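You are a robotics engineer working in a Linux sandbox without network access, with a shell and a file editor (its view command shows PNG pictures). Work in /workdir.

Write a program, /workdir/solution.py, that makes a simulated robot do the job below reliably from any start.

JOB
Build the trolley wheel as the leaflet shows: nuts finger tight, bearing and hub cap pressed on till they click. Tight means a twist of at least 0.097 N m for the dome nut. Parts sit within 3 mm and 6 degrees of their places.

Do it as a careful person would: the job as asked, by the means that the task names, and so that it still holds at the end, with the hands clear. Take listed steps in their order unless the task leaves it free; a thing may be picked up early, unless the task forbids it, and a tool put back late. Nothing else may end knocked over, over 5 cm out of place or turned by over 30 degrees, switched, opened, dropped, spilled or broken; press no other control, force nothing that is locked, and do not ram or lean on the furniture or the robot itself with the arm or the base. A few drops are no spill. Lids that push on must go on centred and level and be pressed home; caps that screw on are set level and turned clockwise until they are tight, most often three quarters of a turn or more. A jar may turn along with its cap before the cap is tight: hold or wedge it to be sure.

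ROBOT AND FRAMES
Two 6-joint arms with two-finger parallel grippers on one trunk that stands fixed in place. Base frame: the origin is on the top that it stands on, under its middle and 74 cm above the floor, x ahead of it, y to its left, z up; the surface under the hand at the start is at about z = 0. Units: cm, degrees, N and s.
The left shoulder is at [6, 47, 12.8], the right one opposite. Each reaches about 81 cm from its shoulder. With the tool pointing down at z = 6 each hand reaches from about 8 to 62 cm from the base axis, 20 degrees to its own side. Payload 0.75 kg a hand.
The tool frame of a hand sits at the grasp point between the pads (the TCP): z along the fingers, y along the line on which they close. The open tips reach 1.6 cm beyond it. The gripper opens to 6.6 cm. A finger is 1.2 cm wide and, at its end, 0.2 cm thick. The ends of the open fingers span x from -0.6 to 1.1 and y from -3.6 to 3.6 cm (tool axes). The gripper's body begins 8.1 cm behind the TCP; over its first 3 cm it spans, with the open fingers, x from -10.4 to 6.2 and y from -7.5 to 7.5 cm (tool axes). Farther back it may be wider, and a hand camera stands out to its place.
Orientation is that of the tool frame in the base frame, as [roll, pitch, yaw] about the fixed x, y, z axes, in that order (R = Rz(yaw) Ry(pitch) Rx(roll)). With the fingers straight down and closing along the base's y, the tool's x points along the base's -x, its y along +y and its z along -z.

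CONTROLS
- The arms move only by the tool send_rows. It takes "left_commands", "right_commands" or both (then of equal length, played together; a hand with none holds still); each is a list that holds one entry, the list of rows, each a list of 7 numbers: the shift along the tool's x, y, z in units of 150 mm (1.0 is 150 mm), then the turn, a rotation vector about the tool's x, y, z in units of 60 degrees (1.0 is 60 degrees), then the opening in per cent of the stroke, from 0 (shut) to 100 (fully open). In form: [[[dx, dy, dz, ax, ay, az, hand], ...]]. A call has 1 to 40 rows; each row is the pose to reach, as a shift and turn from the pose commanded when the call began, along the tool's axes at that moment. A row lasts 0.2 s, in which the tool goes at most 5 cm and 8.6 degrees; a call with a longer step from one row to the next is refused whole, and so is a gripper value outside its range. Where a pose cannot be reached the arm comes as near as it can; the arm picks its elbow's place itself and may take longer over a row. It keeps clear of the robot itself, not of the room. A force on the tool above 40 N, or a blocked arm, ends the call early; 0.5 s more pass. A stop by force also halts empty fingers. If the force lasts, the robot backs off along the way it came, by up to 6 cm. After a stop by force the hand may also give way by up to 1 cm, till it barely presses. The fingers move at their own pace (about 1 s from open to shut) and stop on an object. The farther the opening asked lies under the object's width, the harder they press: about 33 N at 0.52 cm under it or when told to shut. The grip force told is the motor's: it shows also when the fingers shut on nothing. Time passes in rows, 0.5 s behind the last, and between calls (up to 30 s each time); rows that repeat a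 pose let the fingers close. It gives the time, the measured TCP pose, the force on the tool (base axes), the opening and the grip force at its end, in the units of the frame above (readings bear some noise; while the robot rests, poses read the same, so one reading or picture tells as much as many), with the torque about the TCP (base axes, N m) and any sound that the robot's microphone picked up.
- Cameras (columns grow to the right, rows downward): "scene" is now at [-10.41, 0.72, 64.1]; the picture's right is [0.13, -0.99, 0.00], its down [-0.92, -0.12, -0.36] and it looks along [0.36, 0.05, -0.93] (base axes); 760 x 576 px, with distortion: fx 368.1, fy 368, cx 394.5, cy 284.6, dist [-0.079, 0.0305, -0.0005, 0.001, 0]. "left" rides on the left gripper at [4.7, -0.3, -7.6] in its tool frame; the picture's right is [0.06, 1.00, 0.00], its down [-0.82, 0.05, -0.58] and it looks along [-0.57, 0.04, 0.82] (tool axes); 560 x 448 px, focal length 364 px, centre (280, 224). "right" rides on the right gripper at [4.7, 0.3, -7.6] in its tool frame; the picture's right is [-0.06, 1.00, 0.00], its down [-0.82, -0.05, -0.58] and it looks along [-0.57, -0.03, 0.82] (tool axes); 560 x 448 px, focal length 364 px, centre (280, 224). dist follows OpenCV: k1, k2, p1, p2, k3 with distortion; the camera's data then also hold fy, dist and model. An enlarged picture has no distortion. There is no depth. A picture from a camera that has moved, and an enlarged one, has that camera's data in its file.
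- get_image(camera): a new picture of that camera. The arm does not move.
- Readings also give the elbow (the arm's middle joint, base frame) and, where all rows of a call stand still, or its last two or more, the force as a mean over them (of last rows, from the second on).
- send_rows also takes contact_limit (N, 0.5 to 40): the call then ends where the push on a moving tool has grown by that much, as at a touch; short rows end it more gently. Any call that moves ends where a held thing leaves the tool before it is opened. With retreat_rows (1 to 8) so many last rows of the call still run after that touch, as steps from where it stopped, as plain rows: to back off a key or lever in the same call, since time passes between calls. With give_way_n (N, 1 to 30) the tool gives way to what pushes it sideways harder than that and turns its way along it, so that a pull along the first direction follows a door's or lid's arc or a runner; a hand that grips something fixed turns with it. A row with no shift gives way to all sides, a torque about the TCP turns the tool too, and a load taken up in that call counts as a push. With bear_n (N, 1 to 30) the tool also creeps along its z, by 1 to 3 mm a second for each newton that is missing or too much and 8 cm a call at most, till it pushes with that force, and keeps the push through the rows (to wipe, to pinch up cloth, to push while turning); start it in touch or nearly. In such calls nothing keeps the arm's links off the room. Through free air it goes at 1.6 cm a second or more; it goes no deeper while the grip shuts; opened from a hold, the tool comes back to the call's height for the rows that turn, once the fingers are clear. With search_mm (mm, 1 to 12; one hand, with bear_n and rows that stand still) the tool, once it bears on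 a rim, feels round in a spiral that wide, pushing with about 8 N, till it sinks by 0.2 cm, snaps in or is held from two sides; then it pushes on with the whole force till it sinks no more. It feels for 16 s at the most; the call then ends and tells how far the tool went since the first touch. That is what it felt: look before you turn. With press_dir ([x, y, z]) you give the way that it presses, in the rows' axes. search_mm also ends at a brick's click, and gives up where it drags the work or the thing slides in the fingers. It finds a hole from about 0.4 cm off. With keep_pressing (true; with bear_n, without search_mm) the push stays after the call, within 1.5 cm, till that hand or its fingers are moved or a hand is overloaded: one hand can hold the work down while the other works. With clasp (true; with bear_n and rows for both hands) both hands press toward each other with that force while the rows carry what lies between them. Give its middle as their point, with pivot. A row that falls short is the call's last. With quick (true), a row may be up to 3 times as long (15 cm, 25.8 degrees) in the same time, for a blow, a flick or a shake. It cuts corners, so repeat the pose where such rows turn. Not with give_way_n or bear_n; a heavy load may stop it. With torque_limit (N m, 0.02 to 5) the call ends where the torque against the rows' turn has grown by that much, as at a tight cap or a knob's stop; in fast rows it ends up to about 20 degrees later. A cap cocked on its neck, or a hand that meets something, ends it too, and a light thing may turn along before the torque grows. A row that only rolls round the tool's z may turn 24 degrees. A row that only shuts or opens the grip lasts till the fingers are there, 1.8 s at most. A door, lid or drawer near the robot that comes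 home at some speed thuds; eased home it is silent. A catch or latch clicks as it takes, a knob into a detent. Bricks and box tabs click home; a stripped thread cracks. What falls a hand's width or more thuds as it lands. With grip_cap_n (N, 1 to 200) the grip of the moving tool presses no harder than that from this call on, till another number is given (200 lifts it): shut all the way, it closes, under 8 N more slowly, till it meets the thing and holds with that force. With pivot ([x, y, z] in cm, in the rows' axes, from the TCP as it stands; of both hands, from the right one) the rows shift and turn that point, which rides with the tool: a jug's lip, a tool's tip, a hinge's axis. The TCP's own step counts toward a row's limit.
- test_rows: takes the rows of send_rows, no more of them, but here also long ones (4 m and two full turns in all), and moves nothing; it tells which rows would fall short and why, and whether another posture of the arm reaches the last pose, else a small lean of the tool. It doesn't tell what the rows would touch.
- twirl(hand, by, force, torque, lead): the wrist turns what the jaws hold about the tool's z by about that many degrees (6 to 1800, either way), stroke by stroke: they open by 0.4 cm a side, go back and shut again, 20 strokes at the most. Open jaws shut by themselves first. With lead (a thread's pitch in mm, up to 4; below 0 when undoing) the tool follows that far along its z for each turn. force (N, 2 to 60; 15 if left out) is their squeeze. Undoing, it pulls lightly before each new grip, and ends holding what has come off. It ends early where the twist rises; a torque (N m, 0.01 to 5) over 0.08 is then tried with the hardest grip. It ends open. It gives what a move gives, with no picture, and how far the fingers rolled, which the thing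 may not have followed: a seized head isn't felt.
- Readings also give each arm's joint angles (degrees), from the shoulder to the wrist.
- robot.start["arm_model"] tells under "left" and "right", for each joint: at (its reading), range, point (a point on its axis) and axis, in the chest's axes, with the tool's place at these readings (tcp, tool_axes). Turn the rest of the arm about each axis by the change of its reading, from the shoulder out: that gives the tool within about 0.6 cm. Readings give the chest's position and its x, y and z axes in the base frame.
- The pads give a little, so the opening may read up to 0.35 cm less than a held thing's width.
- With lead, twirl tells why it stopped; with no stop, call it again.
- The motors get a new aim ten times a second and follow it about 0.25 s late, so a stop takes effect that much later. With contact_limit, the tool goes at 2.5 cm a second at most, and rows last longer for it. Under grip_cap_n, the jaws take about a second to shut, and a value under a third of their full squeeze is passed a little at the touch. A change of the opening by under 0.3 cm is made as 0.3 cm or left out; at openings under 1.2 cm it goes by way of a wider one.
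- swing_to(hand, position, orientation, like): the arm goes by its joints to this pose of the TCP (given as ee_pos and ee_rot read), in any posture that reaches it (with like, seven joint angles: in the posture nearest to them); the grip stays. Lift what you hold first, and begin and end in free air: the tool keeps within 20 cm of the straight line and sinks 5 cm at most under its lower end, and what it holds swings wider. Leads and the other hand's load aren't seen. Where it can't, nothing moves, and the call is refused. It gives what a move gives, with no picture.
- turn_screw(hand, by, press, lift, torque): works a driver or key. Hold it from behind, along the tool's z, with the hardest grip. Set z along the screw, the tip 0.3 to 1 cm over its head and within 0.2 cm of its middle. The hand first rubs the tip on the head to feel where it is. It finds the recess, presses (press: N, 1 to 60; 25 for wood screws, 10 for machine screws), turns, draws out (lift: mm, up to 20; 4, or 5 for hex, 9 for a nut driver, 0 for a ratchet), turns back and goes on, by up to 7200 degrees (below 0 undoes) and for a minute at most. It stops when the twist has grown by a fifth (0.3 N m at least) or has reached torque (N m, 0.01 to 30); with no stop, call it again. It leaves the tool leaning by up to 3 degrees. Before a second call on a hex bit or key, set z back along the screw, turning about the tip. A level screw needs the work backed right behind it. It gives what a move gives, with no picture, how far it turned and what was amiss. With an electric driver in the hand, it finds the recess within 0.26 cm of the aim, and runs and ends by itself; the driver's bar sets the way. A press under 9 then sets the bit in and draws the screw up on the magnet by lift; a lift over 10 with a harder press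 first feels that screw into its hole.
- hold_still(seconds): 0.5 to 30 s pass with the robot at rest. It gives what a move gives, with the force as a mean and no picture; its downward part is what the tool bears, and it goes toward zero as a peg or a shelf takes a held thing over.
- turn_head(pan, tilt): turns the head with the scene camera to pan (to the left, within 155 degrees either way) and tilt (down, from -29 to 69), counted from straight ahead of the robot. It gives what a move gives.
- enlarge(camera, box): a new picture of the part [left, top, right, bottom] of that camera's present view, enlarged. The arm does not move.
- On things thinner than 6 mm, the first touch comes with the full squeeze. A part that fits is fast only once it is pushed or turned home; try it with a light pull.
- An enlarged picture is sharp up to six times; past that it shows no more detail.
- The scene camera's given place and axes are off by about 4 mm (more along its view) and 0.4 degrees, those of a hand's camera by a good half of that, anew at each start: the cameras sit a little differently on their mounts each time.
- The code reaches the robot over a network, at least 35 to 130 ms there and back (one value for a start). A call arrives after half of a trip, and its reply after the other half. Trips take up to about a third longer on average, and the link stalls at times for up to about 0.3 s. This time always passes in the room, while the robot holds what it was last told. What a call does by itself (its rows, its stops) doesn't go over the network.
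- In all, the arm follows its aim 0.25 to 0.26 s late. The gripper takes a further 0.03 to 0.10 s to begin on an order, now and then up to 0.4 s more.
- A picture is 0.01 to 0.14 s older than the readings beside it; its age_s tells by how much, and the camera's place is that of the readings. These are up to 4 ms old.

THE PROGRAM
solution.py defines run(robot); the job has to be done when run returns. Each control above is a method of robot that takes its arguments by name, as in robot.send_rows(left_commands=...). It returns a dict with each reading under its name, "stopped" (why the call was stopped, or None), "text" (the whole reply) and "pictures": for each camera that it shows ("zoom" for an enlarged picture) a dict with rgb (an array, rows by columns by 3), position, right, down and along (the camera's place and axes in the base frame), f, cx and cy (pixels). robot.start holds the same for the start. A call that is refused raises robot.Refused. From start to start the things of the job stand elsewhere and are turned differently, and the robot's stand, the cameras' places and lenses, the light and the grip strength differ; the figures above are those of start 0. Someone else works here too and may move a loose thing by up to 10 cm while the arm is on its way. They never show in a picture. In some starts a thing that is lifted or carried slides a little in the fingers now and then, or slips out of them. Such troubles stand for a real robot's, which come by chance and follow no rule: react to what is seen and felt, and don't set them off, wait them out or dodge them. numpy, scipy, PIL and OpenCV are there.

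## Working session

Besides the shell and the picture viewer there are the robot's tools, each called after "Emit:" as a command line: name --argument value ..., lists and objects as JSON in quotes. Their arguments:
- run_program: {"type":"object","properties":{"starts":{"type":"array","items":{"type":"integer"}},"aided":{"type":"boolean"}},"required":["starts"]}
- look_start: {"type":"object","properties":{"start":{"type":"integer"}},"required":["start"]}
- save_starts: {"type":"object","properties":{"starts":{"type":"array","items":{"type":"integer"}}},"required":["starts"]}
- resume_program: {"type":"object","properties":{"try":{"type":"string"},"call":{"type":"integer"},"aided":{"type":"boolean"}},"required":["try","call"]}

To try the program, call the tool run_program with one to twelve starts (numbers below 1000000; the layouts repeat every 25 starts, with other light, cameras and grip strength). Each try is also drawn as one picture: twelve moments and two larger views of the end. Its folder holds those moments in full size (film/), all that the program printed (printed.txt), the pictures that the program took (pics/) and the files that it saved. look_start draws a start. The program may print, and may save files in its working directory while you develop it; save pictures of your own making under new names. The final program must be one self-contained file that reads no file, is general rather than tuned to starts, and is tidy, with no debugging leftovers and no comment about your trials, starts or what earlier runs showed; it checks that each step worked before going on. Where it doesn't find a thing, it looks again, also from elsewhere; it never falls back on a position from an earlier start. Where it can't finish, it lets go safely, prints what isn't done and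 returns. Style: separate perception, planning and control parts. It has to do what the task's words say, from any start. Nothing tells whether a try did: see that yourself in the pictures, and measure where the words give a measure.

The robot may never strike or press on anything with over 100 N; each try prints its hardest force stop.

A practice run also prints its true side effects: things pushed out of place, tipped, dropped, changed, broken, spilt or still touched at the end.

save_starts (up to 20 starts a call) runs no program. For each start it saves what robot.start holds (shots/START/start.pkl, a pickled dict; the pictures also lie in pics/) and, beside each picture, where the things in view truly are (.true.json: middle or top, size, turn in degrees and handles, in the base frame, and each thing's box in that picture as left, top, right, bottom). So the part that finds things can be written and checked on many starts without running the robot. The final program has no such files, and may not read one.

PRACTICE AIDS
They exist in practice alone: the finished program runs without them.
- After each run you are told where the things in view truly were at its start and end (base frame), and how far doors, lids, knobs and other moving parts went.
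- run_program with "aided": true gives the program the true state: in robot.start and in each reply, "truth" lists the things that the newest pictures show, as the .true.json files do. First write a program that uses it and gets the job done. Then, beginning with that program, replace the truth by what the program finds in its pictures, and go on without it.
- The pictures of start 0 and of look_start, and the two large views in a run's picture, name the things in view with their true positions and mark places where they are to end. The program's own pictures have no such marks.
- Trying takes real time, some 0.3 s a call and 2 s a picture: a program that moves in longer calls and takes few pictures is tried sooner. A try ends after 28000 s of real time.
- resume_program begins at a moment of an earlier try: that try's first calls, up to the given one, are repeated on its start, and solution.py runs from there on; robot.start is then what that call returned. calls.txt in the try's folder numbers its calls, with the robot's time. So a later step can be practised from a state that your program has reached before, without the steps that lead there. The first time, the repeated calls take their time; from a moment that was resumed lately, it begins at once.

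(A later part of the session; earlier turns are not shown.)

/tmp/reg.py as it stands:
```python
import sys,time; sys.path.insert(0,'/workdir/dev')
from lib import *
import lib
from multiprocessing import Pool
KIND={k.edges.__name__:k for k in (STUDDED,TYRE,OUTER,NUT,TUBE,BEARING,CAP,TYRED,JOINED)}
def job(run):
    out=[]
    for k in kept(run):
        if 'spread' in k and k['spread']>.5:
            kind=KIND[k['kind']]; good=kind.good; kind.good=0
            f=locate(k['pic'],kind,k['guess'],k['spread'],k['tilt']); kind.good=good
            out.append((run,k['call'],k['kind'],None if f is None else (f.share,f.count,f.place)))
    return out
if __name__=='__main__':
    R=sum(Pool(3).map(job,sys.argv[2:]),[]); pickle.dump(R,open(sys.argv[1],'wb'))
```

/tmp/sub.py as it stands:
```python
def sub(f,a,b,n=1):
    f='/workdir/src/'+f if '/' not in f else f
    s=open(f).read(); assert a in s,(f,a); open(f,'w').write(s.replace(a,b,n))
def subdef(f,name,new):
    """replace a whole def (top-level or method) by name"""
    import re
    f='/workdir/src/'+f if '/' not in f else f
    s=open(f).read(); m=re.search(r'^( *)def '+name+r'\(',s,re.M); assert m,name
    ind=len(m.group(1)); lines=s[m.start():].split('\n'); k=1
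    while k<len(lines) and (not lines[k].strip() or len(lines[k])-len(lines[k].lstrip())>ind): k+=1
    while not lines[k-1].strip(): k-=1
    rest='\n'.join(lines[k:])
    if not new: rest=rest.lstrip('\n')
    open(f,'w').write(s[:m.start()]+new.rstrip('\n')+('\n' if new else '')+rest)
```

```bash
cd /workdir && cat src/b_edges.py src/f_kin.py dev/z_dev.py dev/build.py dev/n.sh; ls /tmp/sub.py /tmp/reg.py
```

```text
# ======================================================================================
# Perception: pictures and edge fitting
# ======================================================================================
class Picture:
    """One picture with its camera. `camera` is the camera's pose in the base frame."""

    def __init__(self, data):
        self.rgb = np.asarray(data["rgb"], np.float32)
        self.height, self.width = self.rgb.shape[:2]
        self.focal = np.array([data["f"], data.get("fy", data["f"])], float)
        self.centre = np.array([data["cx"], data["cy"]], float) - 0.5
        self.dist = data.get("dist")
        u, _, v = np.linalg.svd(np.c_[data["right"], data["down"], data["along"]])
        self.camera = pose(data["position"], u @ v)
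        self.hidden = np.zeros((self.height, self.width), np.float32)
        self._channels = {}

    def project(self, points):
        """Pixels of points given in the camera's frame."""
        depth = np.maximum(points[..., 2:], 0.5)
        xy = np.clip(points[..., :2] / depth, -3, 3)
        if self.dist is not None:
            k1, k2, p1, p2, k3 = self.dist
            x, y = xy[..., 0], xy[..., 1]
            r2 = x * x + y * y
            gain = 1 + r2 * (k1 + r2 * (k2 + r2 * k3))
            xy = np.stack([x * gain + 2 * p1 * x * y + p2 * (r2 + 2 * x * x),
                           y * gain + p1 * (r2 + 2 * y * y) + 2 * p2 * x * y], -1)
        return xy * self.focal + self.centre

    def pixels(self, points):
        """Pixels of points given in the base frame."""
        return self.project(apply(inverse(self.camera), points))

    def shows(self, pixels, margin=1.0):
        u, v = pixels[..., 0], pixels[..., 1]
        inside = (u > margin) & (u < self.width - 1 - margin) & (v > margin) & (v < self.height - 1 - margin)
        return inside & (sample(self.hidden, pixels) < 0.01)

    def box_round(self, point, radius):
        """The box to enlarge so as to show `radius` cm round a point; None if that takes the whole view."""
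        size = np.array([self.width, self.height])
        depth = max(apply(inverse(self.camera), point)[2], 1.0)
        half = size / self.height * max(1.15 * radius * self.focal[0] / depth, self.height / 10)
        if half[1] > 0.45 * self.height:
            return None
        middle = np.clip(self.pixels(point), half, size - half)
        return [int(value) for value in np.r_[middle - half, middle + half]]

    def hide(self, points):
        """Marks the outline of points in the camera's frame as blocked from view."""
        hull = cv2.convexHull(self.project(points).astype(np.float32))
        cv2.fillConvexPoly(self.hidden, np.round(hull).astype(np.int32), 1.0)

    def hide_part(self, kind, part):
        """Marks a small part, at a pose in the base frame, as blocked from view."""
        ring = (kind.posts[0][0] + 0.15) * spokes(16)
        self.hide(apply(inverse(self.camera) @ part, np.r_[ring - 0.1 * UP, ring + kind.height * UP]))

    def channel(self, name):
        if name not in self._channels:
            r, g, b = cv2.split(cv2.GaussianBlur(self.rgb, (0, 0), 0.7))
            self._channels[name] = {
                "R": lambda: r,
                "grey": lambda: (r + g + b) / 3,
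                "red": lambda: r - (g + b) / 2,
                "yellow": lambda: (r + g) / 2 - b,
                "blue": lambda: 60 * np.log((b + 8) / (r + 8)),
                "colour": lambda: np.maximum(b - 0.6 * r, r - 0.6 * b),
                "log": lambda: 100 * np.log((r + g + b) / 3 + 20),
            }[name]()
        return self._channels[name]

    def slopes(self, name, blur, border):
        """The gradient of a channel, blurred by some pixels, inside a border of zeros."""
        image = cv2.GaussianBlur(self.channel(name), (0, 0), 0.6 * blur)
        slope = np.dstack([cv2.Sobel(image, -1, 1, 0), cv2.Sobel(image, -1, 0, 1)]) * blur / 3
        slope[cv2.dilate(self.hidden, np.ones((3, 3))) > 0] = 0
        return np.pad(slope, ((border, border), (border, border), (0, 0)))


def sample(image, pixels):
    shape = pixels.shape[:-1]
    grid = np.asarray(pixels, np.float32).reshape(-1, shape[-1], 2)
    values = cv2.remap(image, grid[..., 0], grid[..., 1], cv2.INTER_LINEAR, borderMode=cv2.BORDER_REPLICATE)
    return values.reshape(shape + image.shape[2:])


class Edge:
    """Points along an edge of a part. `sign` tells whether `channel` rises (1) or falls (-1)
    towards `outward`; 0 takes either."""

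    def __init__(self, points, along, outward, channel, sign, weight=1.0):
        self.points, self.along, self.outward = points, along, outward
        self.channel, self.sign, self.weight = channel, sign, weight

    def only(self, keep):
        return Edge(self.points[keep], self.along[keep], self.outward[keep], self.channel, self.sign, self.weight)


def circle(centre, radius, channel, sign, count=32, weight=1.0):
    out = spokes(count)
    return Edge(np.asarray(centre) + radius * out, np.cross(UP, out), out, channel, sign, weight)


def outline(eye, profile, channel, sign, count=96, weight=1.0):
    """The silhouette of a turned part with a convex (radius, height) profile, seen from `eye`."""
    out = spokes(count)
    radius, height = np.asarray(profile, float).T
    slope = (radius - (out @ eye)[:, None]) / np.maximum(eye[2] - height, 0.1)
    pick = slope.argmax(1)
    points = out * radius[pick, None] + UP * height[pick, None]
    return Edge(points, np.cross(UP, out), out, channel, sign, weight)


def segment(start, end, outward, channel, sign, count=8, weight=1.0):
    start, end = np.asarray(start, float), np.asarray(end, float)
    share = ((np.arange(count) + 0.5) / count)[:, None]
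    along = (end - start) / np.linalg.norm(end - start)
    return Edge(start + share * (end - start), np.tile(along, (count, 1)), np.tile(outward, (count, 1)),
                channel, sign, weight)


def edge_in_picture(picture, place, edge):
    """The pixels of an edge's points, and the outward normals there."""
    if not len(edge.points):
        return np.zeros((0, 2)), np.zeros((0, 2))
    pixels = picture.project(apply(place, edge.points))
    along = picture.project(apply(place, edge.points + 0.01 * edge.along)) - pixels
    outward = picture.project(apply(place, edge.points + 0.01 * edge.outward)) - pixels
    normal = along[:, ::-1] * [1, -1] / (np.linalg.norm(along, axis=1, keepdims=True) + 1e-9)
    return pixels, normal * np.sign((normal * outward).sum(1, keepdims=True))


def match_edge(picture, place, edge, reach):
    """Looks across an edge, `reach` pixels each way, for where the picture has it.
    Gives the points in view, their pixels as found, the normals and the edge's contrast there."""
    pixels, normal = edge_in_picture(picture, place, edge)
    offsets = np.arange(-reach - 1.0, reach + 1.01, 0.5)
    line = pixels[:, None] + offsets[:, None] * normal[:, None]
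    side = normal[:, None, ::-1] * [1, -1]
    image = picture.channel(edge.channel)
    values = (sample(image, line - side) + sample(image, line) + sample(image, line + side)) / 3
    rise = values[:, 2:] - values[:, :-2]
    rise = rise * edge.sign if edge.sign else np.abs(rise)
    peak = (rise[:, 1:-1] >= rise[:, 2:]) & (rise[:, 1:-1] >= rise[:, :-2])
    merit = np.where(peak, rise[:, 1:-1], 0) * (1 - 0.5 * (offsets[2:-2] / (reach + 0.5)) ** 2)
    best = merit.argmax(1) + 1
    rows = np.arange(len(best))
    before, top, after = rise[rows, best - 1], rise[rows, best], rise[rows, best + 1]
    shift = offsets[best + 1] + 0.25 * np.clip((before - after) / np.minimum(before - 2 * top + after, -1e-6), -2, 2)
    found = pixels + shift[:, None] * normal
    seen = picture.shows(pixels, 2) & picture.shows(found, 2)
    contrast = np.where(merit.max(1) > 0, top, 0)
    return edge.points[seen], found[seen], normal[seen], contrast[seen]


class Fit:
    """A part as fitted in a picture: `place` is its pose in the camera's frame, `share` the part
    of its edge points in view that were found, `count` their number."""

    def __init__(self, picture, place, share, count):
        self.picture, self.place, self.share, self.count = picture, place, share, count

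    @property
    def pose(self):
        return self.picture.camera @ self.place


def fit_edges(picture, guess, edges_of, leeway, reach, tolerance=0.25, faint=3.0):
    """Refines the pose `guess` (camera frame) of a part whose edges, for an eye at some point in the
    part's frame, are given by `edges_of`. `leeway` is how far the guess may be off along and about
    the part's axes (cm, degrees); `reach` is how far edges are first sought (cm), and those that lie beyond
    the share `tolerance` of that count less."""
    leeway = np.r_[leeway[:3], np.radians(leeway[3:])]
    scale = picture.focal[0] / np.linalg.norm(guess[:3, 3])
    reaches = [max(2.0, reach * scale)]
    while reaches[-1] > 2.0:
        reaches.append(max(2.0, reaches[-1] * 0.6))
    step, share, count = np.zeros(6), 0.0, 0
    for pixels in [reaches[0]] + reaches + [2.0]:
        place = guess @ nudge(step)
        edges = [edge for edge in edges_of(inverse(place)[:3, 3]) if len(edge.points)]
        matches = [match_edge(picture, place, edge, round(pixels)) for edge in edges]
        if sum(len(match[0]) for match in matches) < 12:
            return Fit(picture, place, 0.0, 0)
        points, found, normal, contrast = (np.concatenate(column) for column in zip(*matches))
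        trust = np.concatenate([edge.weight * np.clip(match[3] / (3 * faint), 0, 1) * (match[3] > faint)
                                for edge, match in zip(edges, matches)])

        def misses(at):
            return ((picture.project(apply(guess @ nudge(at), points)) - found) * normal).sum(1)

        for _ in range(4):
            miss = misses(step)
            slope = np.stack([(misses(step + 1e-4 * axis) - miss) / 1e-4 for axis in np.eye(6)], 1)
            weight = trust / (1 + (miss / max(0.5, tolerance * (pixels - 2) + 0.5)) ** 2) ** 2 / (0.5 * pixels) ** 2
            step = step - np.linalg.solve(slope.T @ (weight[:, None] * slope) + np.diag(leeway ** -2),
                                          slope.T @ (weight * miss) + step / leeway ** 2)
        good = (np.abs(misses(step)) < 1.0) & (contrast > faint)
        share, count = float(good.mean()), int(good.sum())
    return Fit(picture, guess @ nudge(step), share, count)


def sweep_edges(picture, guess, edges_of, spread, grain, yaws=(0,), sizes=(1.0,), strong=25.0):
    """Slides a part's edges over the picture in steps of `grain`, up to `spread` (cm across, cm up and down)
    from the pose `guess` (camera frame), at several yaws and distances. Gives the poses found, the best first."""
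    scale = picture.focal[0] / guess[2, 3]
    stride = max(1, round(grain * scale))
    shifts = np.arange(-int(max(spread) * scale / stride), int(max(spread) * scale / stride) + 1) * stride
    allowed = np.outer(np.abs(shifts) <= spread[1] * scale, np.abs(shifts) <= spread[0] * scale)
    slopes, results = {}, []
    for yaw in yaws:
        for size in sizes:
            place = pose(guess[:3, 3] / size, guess[:3, :3] @ turn_z(yaw))
            total, weights = np.zeros((len(shifts),) * 2, np.float32), 1e-9
            for edge in edges_of(inverse(place)[:3, 3]):
                if edge.channel not in slopes:
                    slopes[edge.channel] = picture.slopes(edge.channel, stride, shifts[-1] + 1)
                for pixel, normal in zip(*edge_in_picture(picture, place, edge)):
                    column, row = np.round(pixel).astype(int) + 1
                    if 0 < column <= picture.width and 0 < row <= picture.height:
                        window = slopes[edge.channel][row::stride, column::stride][:len(shifts), :len(shifts)]
                        rise, skew = window @ normal, np.abs(window @ [normal[1], -normal[0]])
                        rise = (rise * edge.sign if edge.sign else np.abs(rise)) - skew
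                        total += edge.weight * np.clip(rise / strong, 0, 1) ** 0.5
                    weights += edge.weight
            row, column = np.unravel_index(np.where(allowed, total, -1).argmax(), total.shape)
            moved = place[:3, 3] + np.r_[[shifts[column], shifts[row]] / picture.focal * place[2, 3], 0]
            results.append((total[row, column] / weights, pose(moved, place[:3, :3])))
    return [place for _, place in sorted(results, key=lambda result: -result[0])]


# ======================================================================================
# Control: an arm's kinematics
# ======================================================================================
class Chain:
    """The six joints of an arm. Angles are in radians."""

    def __init__(self, model, chest):
        self.used = [k for k, axis in enumerate(model["axis"]) if np.linalg.norm(axis) > 0.5]
        self.zero = np.radians(model["at"])[self.used]
        self.low, self.high = np.radians(model["range"])[self.used].T
        self.points = apply(chest, np.array(model["point"])[self.used])
        axes = np.array(model["axis"])[self.used] @ chest[:3, :3].T
        self.axes = axes / np.linalg.norm(axes, axis=1, keepdims=True)
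        u, _, v = np.linalg.svd(np.transpose(model["tool_axes"]))
        self.tool = chest @ pose(model["tcp"], u @ v)

    def frames(self, angles):
        """The tool's pose, and the joints' points and axes."""
        moved, points, axes = np.eye(4), [], []
        for point, axis, rotation in zip(self.points, self.axes, turn(self.axes * (angles - self.zero)[:, None])):
            points.append(moved[:3, :3] @ point + moved[:3, 3])
            axes.append(moved[:3, :3] @ axis)
            moved = moved @ pose(point - rotation @ point, rotation)
        return moved @ self.tool, np.array(points), np.array(axes)

    def forward(self, angles):
        return self.frames(angles)[0]

    def jacobian(self, angles):
        tool, points, axes = self.frames(angles)
        return np.c_[np.cross(axes, tool[:3, 3] - points), axes].T

    def solve(self, goal, angles):
        """The angles near the given ones that put the tool at `goal`; None if there are none."""
        scale = np.array([1, 1, 1, 20, 20, 20])
        for _ in range(60):
            miss = difference(goal, self.forward(angles)) * scale
            if np.abs(miss).max() < 1e-3:
                return angles
            slope = self.jacobian(angles) * scale[:, None]
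            step = np.linalg.solve(slope.T @ slope + 0.05 * np.eye(6), slope.T @ miss)
            angles = angles + step / max(1.0, np.abs(step).max() / 0.4)
        return None


import pickle,time,traceback,base64,zlib,copy
np.set_printoptions(precision=2,suppress=True,linewidth=200)
_LOG=[None,None,0]
def note(*a):
    if _LOG[0]: print(f'[{_LOG[2]}]',*[round(float(x),2) if isinstance(x,(float,np.floating)) else x for x in a],file=_LOG[0],flush=True)
_KEEP=[]; _CK={}; _B=[None]
def keep(**k):
    if 'picture' in k:
        p=k.pop('picture'); k['pic']=dict(rgb=p.rgb.astype('u1'),focal=p.focal,centre=p.centre,camera=p.camera.copy(),dist=p.dist,hidden=np.packbits(p.hidden>0))
    k['call']=_LOG[2]; _KEEP.append(k)
def _kinds(): return {k:v for k,v in globals().items() if isinstance(v,Kind)}
def _enc(x,b):
    if isinstance(x,Kind): return ('K',[k for k,v in _kinds().items() if v is x][0])
    if isinstance(x,Arm): return ('A',x.side)
    if isinstance(x,Load): return ('L',_enc(vars(x),b))
    if isinstance(x,dict): return {_enc(k,b):_enc(v,b) for k,v in x.items()}
    if isinstance(x,list): return [_enc(v,b) for v in x]
    return copy.deepcopy(x)
def _dec(x,b):
    if isinstance(x,tuple) and len(x)==2 and isinstance(x[0],str) and x[0]=='K': return _kinds()[x[1]]
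    if isinstance(x,tuple) and len(x)==2 and isinstance(x[0],str) and x[0]=='A': return b.arms[x[1]=='right']
    if isinstance(x,tuple) and len(x)==2 and isinstance(x[0],str) and x[0]=='L': return Load(**_dec(x[1],b))
    if isinstance(x,dict): return {_dec(k,b):_dec(v,b) for k,v in x.items()}
    if isinstance(x,list): return [_dec(v,b) for v in x]
    return x
def _snap():
    b=_B[0]
    if b is None or not hasattr(b,'shunned'): return
    _CK[_LOG[2]]=dict(b=_enc({k:v for k,v in vars(b).items() if k not in('robot','arms')},b),
        arms=[(_enc({k:v for k,v in vars(a).items() if k not in('robot','chain','lens','calibration','reply')},b),_enc({k:v for k,v in vars(a.calibration).items() if k!='chain'},b)) for a in b.arms])
_init=Builder.__init__
def _init2(s,r): _B[0]=s; _init(s,r)
Builder.__init__=_init2
def resumed(robot):
    st,ck,call=pickle.loads(zlib.decompress(base64.b64decode(CHECKPOINT))); now=robot.start
    for p in st['pictures'].values(): p['rgb']=np.zeros(p['rgb'],'u1')
    robot.start=st; b=Builder(robot); vars(b).update(_dec(ck['b'],b)); _LOG[2]=call
    for a,(x,c) in zip(b.arms,ck['arms']): vars(a).update(_dec(x,b)); vars(a.calibration).update(c)
    r=robot.hold_still(seconds=.5)
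    for a in b.arms: a.read(r)
    return b
class Spy:
    def __init__(s,r): s._r=r; s.start=r.start; s.Refused=r.Refused; s.truth=r.start.get('truth')
    def __getattr__(s,n):
        f=getattr(s._r,n)
        def g(**k):
            _snap()
            try: r=f(**k)
            except s.Refused as e: note('REFUSED',n,e); raise
            _LOG[2]+=1
            if r.get('truth'): s.truth=r['truth']
            extra=[l for l in r['text'].split('\n') if not l.startswith(('clock','left_','right_','chest','head pan','left joints','right joints','taken','every row','stops so far')) and 'times; it has' not in l]
            if extra and n!='test_rows': note('TEXT',n,{a:b for a,b in k.items() if 'commands' not in a and a not in('position','like','orientation')},extra)
            return r
        return g
def truth(robot,name): return [t for t in (robot.truth or []) if t['name']==name]
TRUE={'dome nut':'dome nut','spacer tube':'spacer tube','bearing':'wheel bearing','hub cap':'hub cap'}
def true_miss(robot,kind,spot):
    w=truth(robot,'studded rim half') or truth(robot,'outer rim half'); p=truth(robot,TRUE[kind.name])
    if not w or not p: return None
    c=np.array(w[0]['centre'])*[1,1,0]; r=np.hypot(*spot[:2])
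    goals=[c+r*direction(w[0]['yaw']+90*k) for k in range(4)]
    t=max(p,key=lambda t:t['centre'][2]); d=min((np.array(t['centre'])-g for g in goals),key=lambda d:np.hypot(*d[:2]))
    return 'true',d,t['tilt']
def true_nut(robot,anchor):
    w=truth(robot,'studded rim half'); p=truth(robot,'dome nut')
    if not w or not p: return None
    t=min(p,key=lambda t:flat_distance(t['centre'],anchor[:3,3]))
    return 'nut',t['centre'],t['tilt'],'rel',round(wrap(t['yaw']-w[0]['yaw'])),'wheel',w[0]['centre'][:2],w[0]['yaw']
def devrun(robot,f):
    _LOG[0]=open('notes.txt','w'); t=time.time(); spy=Spy(robot)
    try: f(spy)
    except Exception: note(traceback.format_exc()); print(traceback.format_exc()[-200:])
    note('real',time.time()-t,'cpu',time.process_time()); _snap()
    st=dict(spy.start); st.pop('truth',0); st['pictures']={k:dict(p,rgb=p['rgb'].shape) for k,p in st['pictures'].items()}
    pickle.dump(_KEEP,open('keep.pkl','wb')); pickle.dump((st,_CK),open('ck.pkl','wb'))
import glob,sys,re,pickle,zlib,base64
src=''.join(open(f).read() for f in sorted(glob.glob('/workdir/src/[a-y]_*.py')))
mode=sys.argv[1]
if mode=='final':
    src=''.join(l for l in src.splitlines(True) if not re.match(r'\s*(note|keep)\(',l)).rstrip()+'\n'
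else:
    src+=open('/workdir/dev/z_dev.py').read()
    if len(sys.argv)>2:
        st,ck=pickle.load(open(glob.glob(f'/workdir/runs/{sys.argv[2]}*')[0]+'/ck.pkl','rb')); n=int(sys.argv[3])
        src+='CHECKPOINT=%r\n'%base64.b64encode(zlib.compress(pickle.dumps((st,ck[n],n))))
    if mode!='dev': src+=open('/workdir/dev/xa.py').read()+open(mode).read()
    else: src+='experiment=run\n'
    src+='\ndef run(robot): devrun(robot,experiment)\n'
compile(src,'solution.py','exec'); open('/workdir/solution.py','w').write(src)
#!/bin/bash
# usage: n.sh run [from-call] : compact notes
grep -v -E "^\[[0-9]+\] (moved|learn)" runs/$1*/notes.txt | sed -E "s/'size': \[[^]]*\], //g; s/, 'foot_top_z': \[[^]]*\]//g; s/'name': //g; s/'centre': //g; s/['{}]//g; s/ +/ /g" | awk -v a=${2:-0} -v b=${3:-99999} -F'[][]' '{if($2+0>0)n=$2+0} n>=a&&n<=b' | cut -c1-${W:-260}
/tmp/reg.py
/tmp/sub.py
```

```bash
cd /workdir && cat /tmp/sub.py; cat dev/xa.py dev/x7.py; W=200 dev/n.sh 027 | grep -E "press|set on|started|height|TEXT|tube down|hover miss|locate held" | tail -60
```

```text
def sub(f,a,b,n=1):
    f='/workdir/src/'+f if '/' not in f else f
    s=open(f).read(); assert a in s,(f,a); open(f,'w').write(s.replace(a,b,n))
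def subdef(f,name,new):
    """replace a whole def (top-level or method) by name"""
    import re
    f='/workdir/src/'+f if '/' not in f else f
    s=open(f).read(); m=re.search(r'^( *)def '+name+r'\(',s,re.M); assert m,name
    ind=len(m.group(1)); lines=s[m.start():].split('\n'); k=1
    while k<len(lines) and (not lines[k].strip() or len(lines[k])-len(lines[k].lstrip())>ind): k+=1
    while not lines[k-1].strip(): k-=1
    rest='\n'.join(lines[k:])
    if not new: rest=rest.lstrip('\n')
    open(f,'w').write(s[:m.start()]+new.rstrip('\n')+('\n' if new else '')+rest)
def experiment(robot):
    b=resumed(robot); b.clear_hands()
    for step in [(b.fit_nut,0),(b.fit_tube,),(b.fit_pressed,BEARING,1.8),(b.fit_pressed,CAP,2.2)]:
        note('=====',step[0].__name__); step[0](*step[1:])
    b.clear_hands()
[317] height dome nut 0.6 30 0.1 0.01
[328] hover miss [ 0.18 -0.06 -0.14] [ 0.33 -0.11 0.06] None
[335] hover miss [ 0.03 -0.06 -0.06] [-0.05 0.04 -0.02] None
[395] height dome nut 0.6 30 -0.04 0.03
[411] locate held spacer tube 0.59 42 [ 0.02 -0.01 0.05 0.13 0.3 -0. ]
[420] hover miss [-0.01 -0.01 0.08] [-0.18 0.07 0.15] (true, array([0. , 0. , 8.7]), 1)
[421] locate held spacer tube 0.76 54 [ 0.02 -0. 0.05 0.11 0.35 -0. ]
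[422] tube down [-0.04 -0.06 -0.05 -0. -0. -0. ] (true, array([-0.1, 0. , 7.7]), 1)
[423] tube down [ 0.05 0. 0.02 -0. -0. 0. ] (true, array([0. , 0. , 5.9]), 1)
[430] height spacer tube 0.45 29 -0.14 0.04
[430] ===== fit_pressed
[452] locate held bearing 0.68 81 [-0.01 -0.01 -0.01 0.01 -0.19 0. ]
[457] hover miss [ 0.06 0.08 -0.08] [-0.05 -0.06 0.19] (true, array([-0.1, -0.1, 7.4]), 0)
[464] hover miss [0. 0.06 0.02] [-0.23 -0.07 -0.13] (true, array([0. , 0. , 7.3]), 0)
[465] locate held bearing 0.67 80 [-0.01 -0.02 -0. -0.01 -0.03 -0. ]
[466] set on [-0.05 -0.07 -0.46 -0. 0. -0. ] (true, array([-0.1, -0.1, 6.9]), 0)
[467] started [ 0.02 -0.01 -0.71 0. -0. -0. ] (true, array([0. , 0. , 6.7]), 0)
[468] started [ 0.03 -0.01 -0.71 0. 0. -0. ] (true, array([0. , 0. , 6.7]), 0)
[481] press 5 6.87 [0.2, -2.8, 5.4] (true, array([0. , 0. , 6.3]), 0)
[482] press 5 6.66 [1.4, -6.0, 13.8] (true, array([0. , 0. , 6.3]), 0)
[483] press 10 6.64 [0.1, 1.0, 16.6] (true, array([0. , 0. , 6.3]), 1)
[484] press 10 6.64 [1.5, -3.7, 19.7] (true, array([ 0. , -0.1, 6.3]), 1)
[485] TEXT send_rows [heard: snap]
[485] press 15 6.59 [0.5, -4.1, 22.5] (true, array([0. , 0. , 6.2]), 0)
[486] press 20 6.58 [1.9, -6.0, 28.1] (true, array([0. , 0. , 6.2]), 0)
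[487] TEXT send_rows [stopped in row 4 (left hand): the force on the tool passed its limit at 40 N (the readings are from after the stop); the commanded pose is now the measured one]
[487] press 25 6.57 [0.8, -0.4, 4.5] (true, array([0. , 0. , 6.2]), 0)
[493] height bearing 0.85 115 0.0 0.0
[493] ===== fit_pressed
[513] locate held hub cap 0.86 69 [ 0.07 -0.01 0.03 -0.01 -0.23 -0. ]
[522] hover miss [-0.3 0.09 0.05] [-0.29 0.4 0.49] (true, array([ 0.3, -0.2, 7.7]), 0)
[529] hover miss [0.07 0.13 0.04] [-0.02 -0.12 -0.02] (true, array([ 0. , -0.2, 7.7]), 1)
[536] hover miss [-0.28 0.01 -0.02] [-0.17 0.48 0.26] (true, array([ 0.3, -0.1, 7.8]), 0)
[543] hover miss [ 0.09 -0.08 0.02] [-0.06 0.01 -0.31] (true, array([-0.1, 0. , 7.7]), 1)
[550] hover miss [-0.11 -0.07 -0.04] [-0.09 0.72 0.2 ] (true, array([0.2, 0. , 7.8]), 0)
[551] locate held hub cap 0.9 72 [ 0.06 -0.02 0.05 -0.05 -0.05 -0. ]
[552] set on [-0.09 0.04 -0.58 0. 0. -0. ] (true, array([-0.1, 0. , 7.2]), 1)
[553] started [ 0. 0.11 -1.02 0.01 -0. -0.01] (true, array([0. , 0. , 6.7]), 1)
[554] started [ 0.01 0.12 -1.42 0.01 -0. -0.01] (true, array([0. , 0. , 6.3]), 1)
[567] press 5 7.22 [0.1, -2.0, 5.6] (true, array([0. , 0. , 6.3]), 0)
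[568] press 5 6.98 [-0.5, -1.8, 8.3] (true, array([0. , 0. , 6.3]), 0)
[569] TEXT send_rows [heard: snap]
[569] press 10 6.87 [-0.1, -2.4, 21.8] (true, array([0. , 0. , 6.2]), 0)
[570] press 10 6.87 [1.5, -5.6, 22.6] (true, array([0. , 0. , 6.2]), 0)
[571] press 15 6.87 [0.4, -2.2, 25.0] (true, array([0. , 0. , 6.2]), 0)
[572] press 20 6.87 [-0.6, -0.6, 25.2] (true, array([0. , 0. , 6.2]), 0)
[573] press 25 6.87 [2.9, -4.5, 34.5] (true, array([0. , 0. , 6.2]), 0)
[574] TEXT send_rows [stopped in row 2 (left hand): the force on the tool passed its limit at 40 N (the readings are from after the stop); the commanded pose is now the measured one]
[574] press 28 6.85 [-0.5, -0.1, 4.2] (true, array([0. , 0. , 6.2]), 0)
[580] height hub cap 0.9 86 0.1 0.0
```

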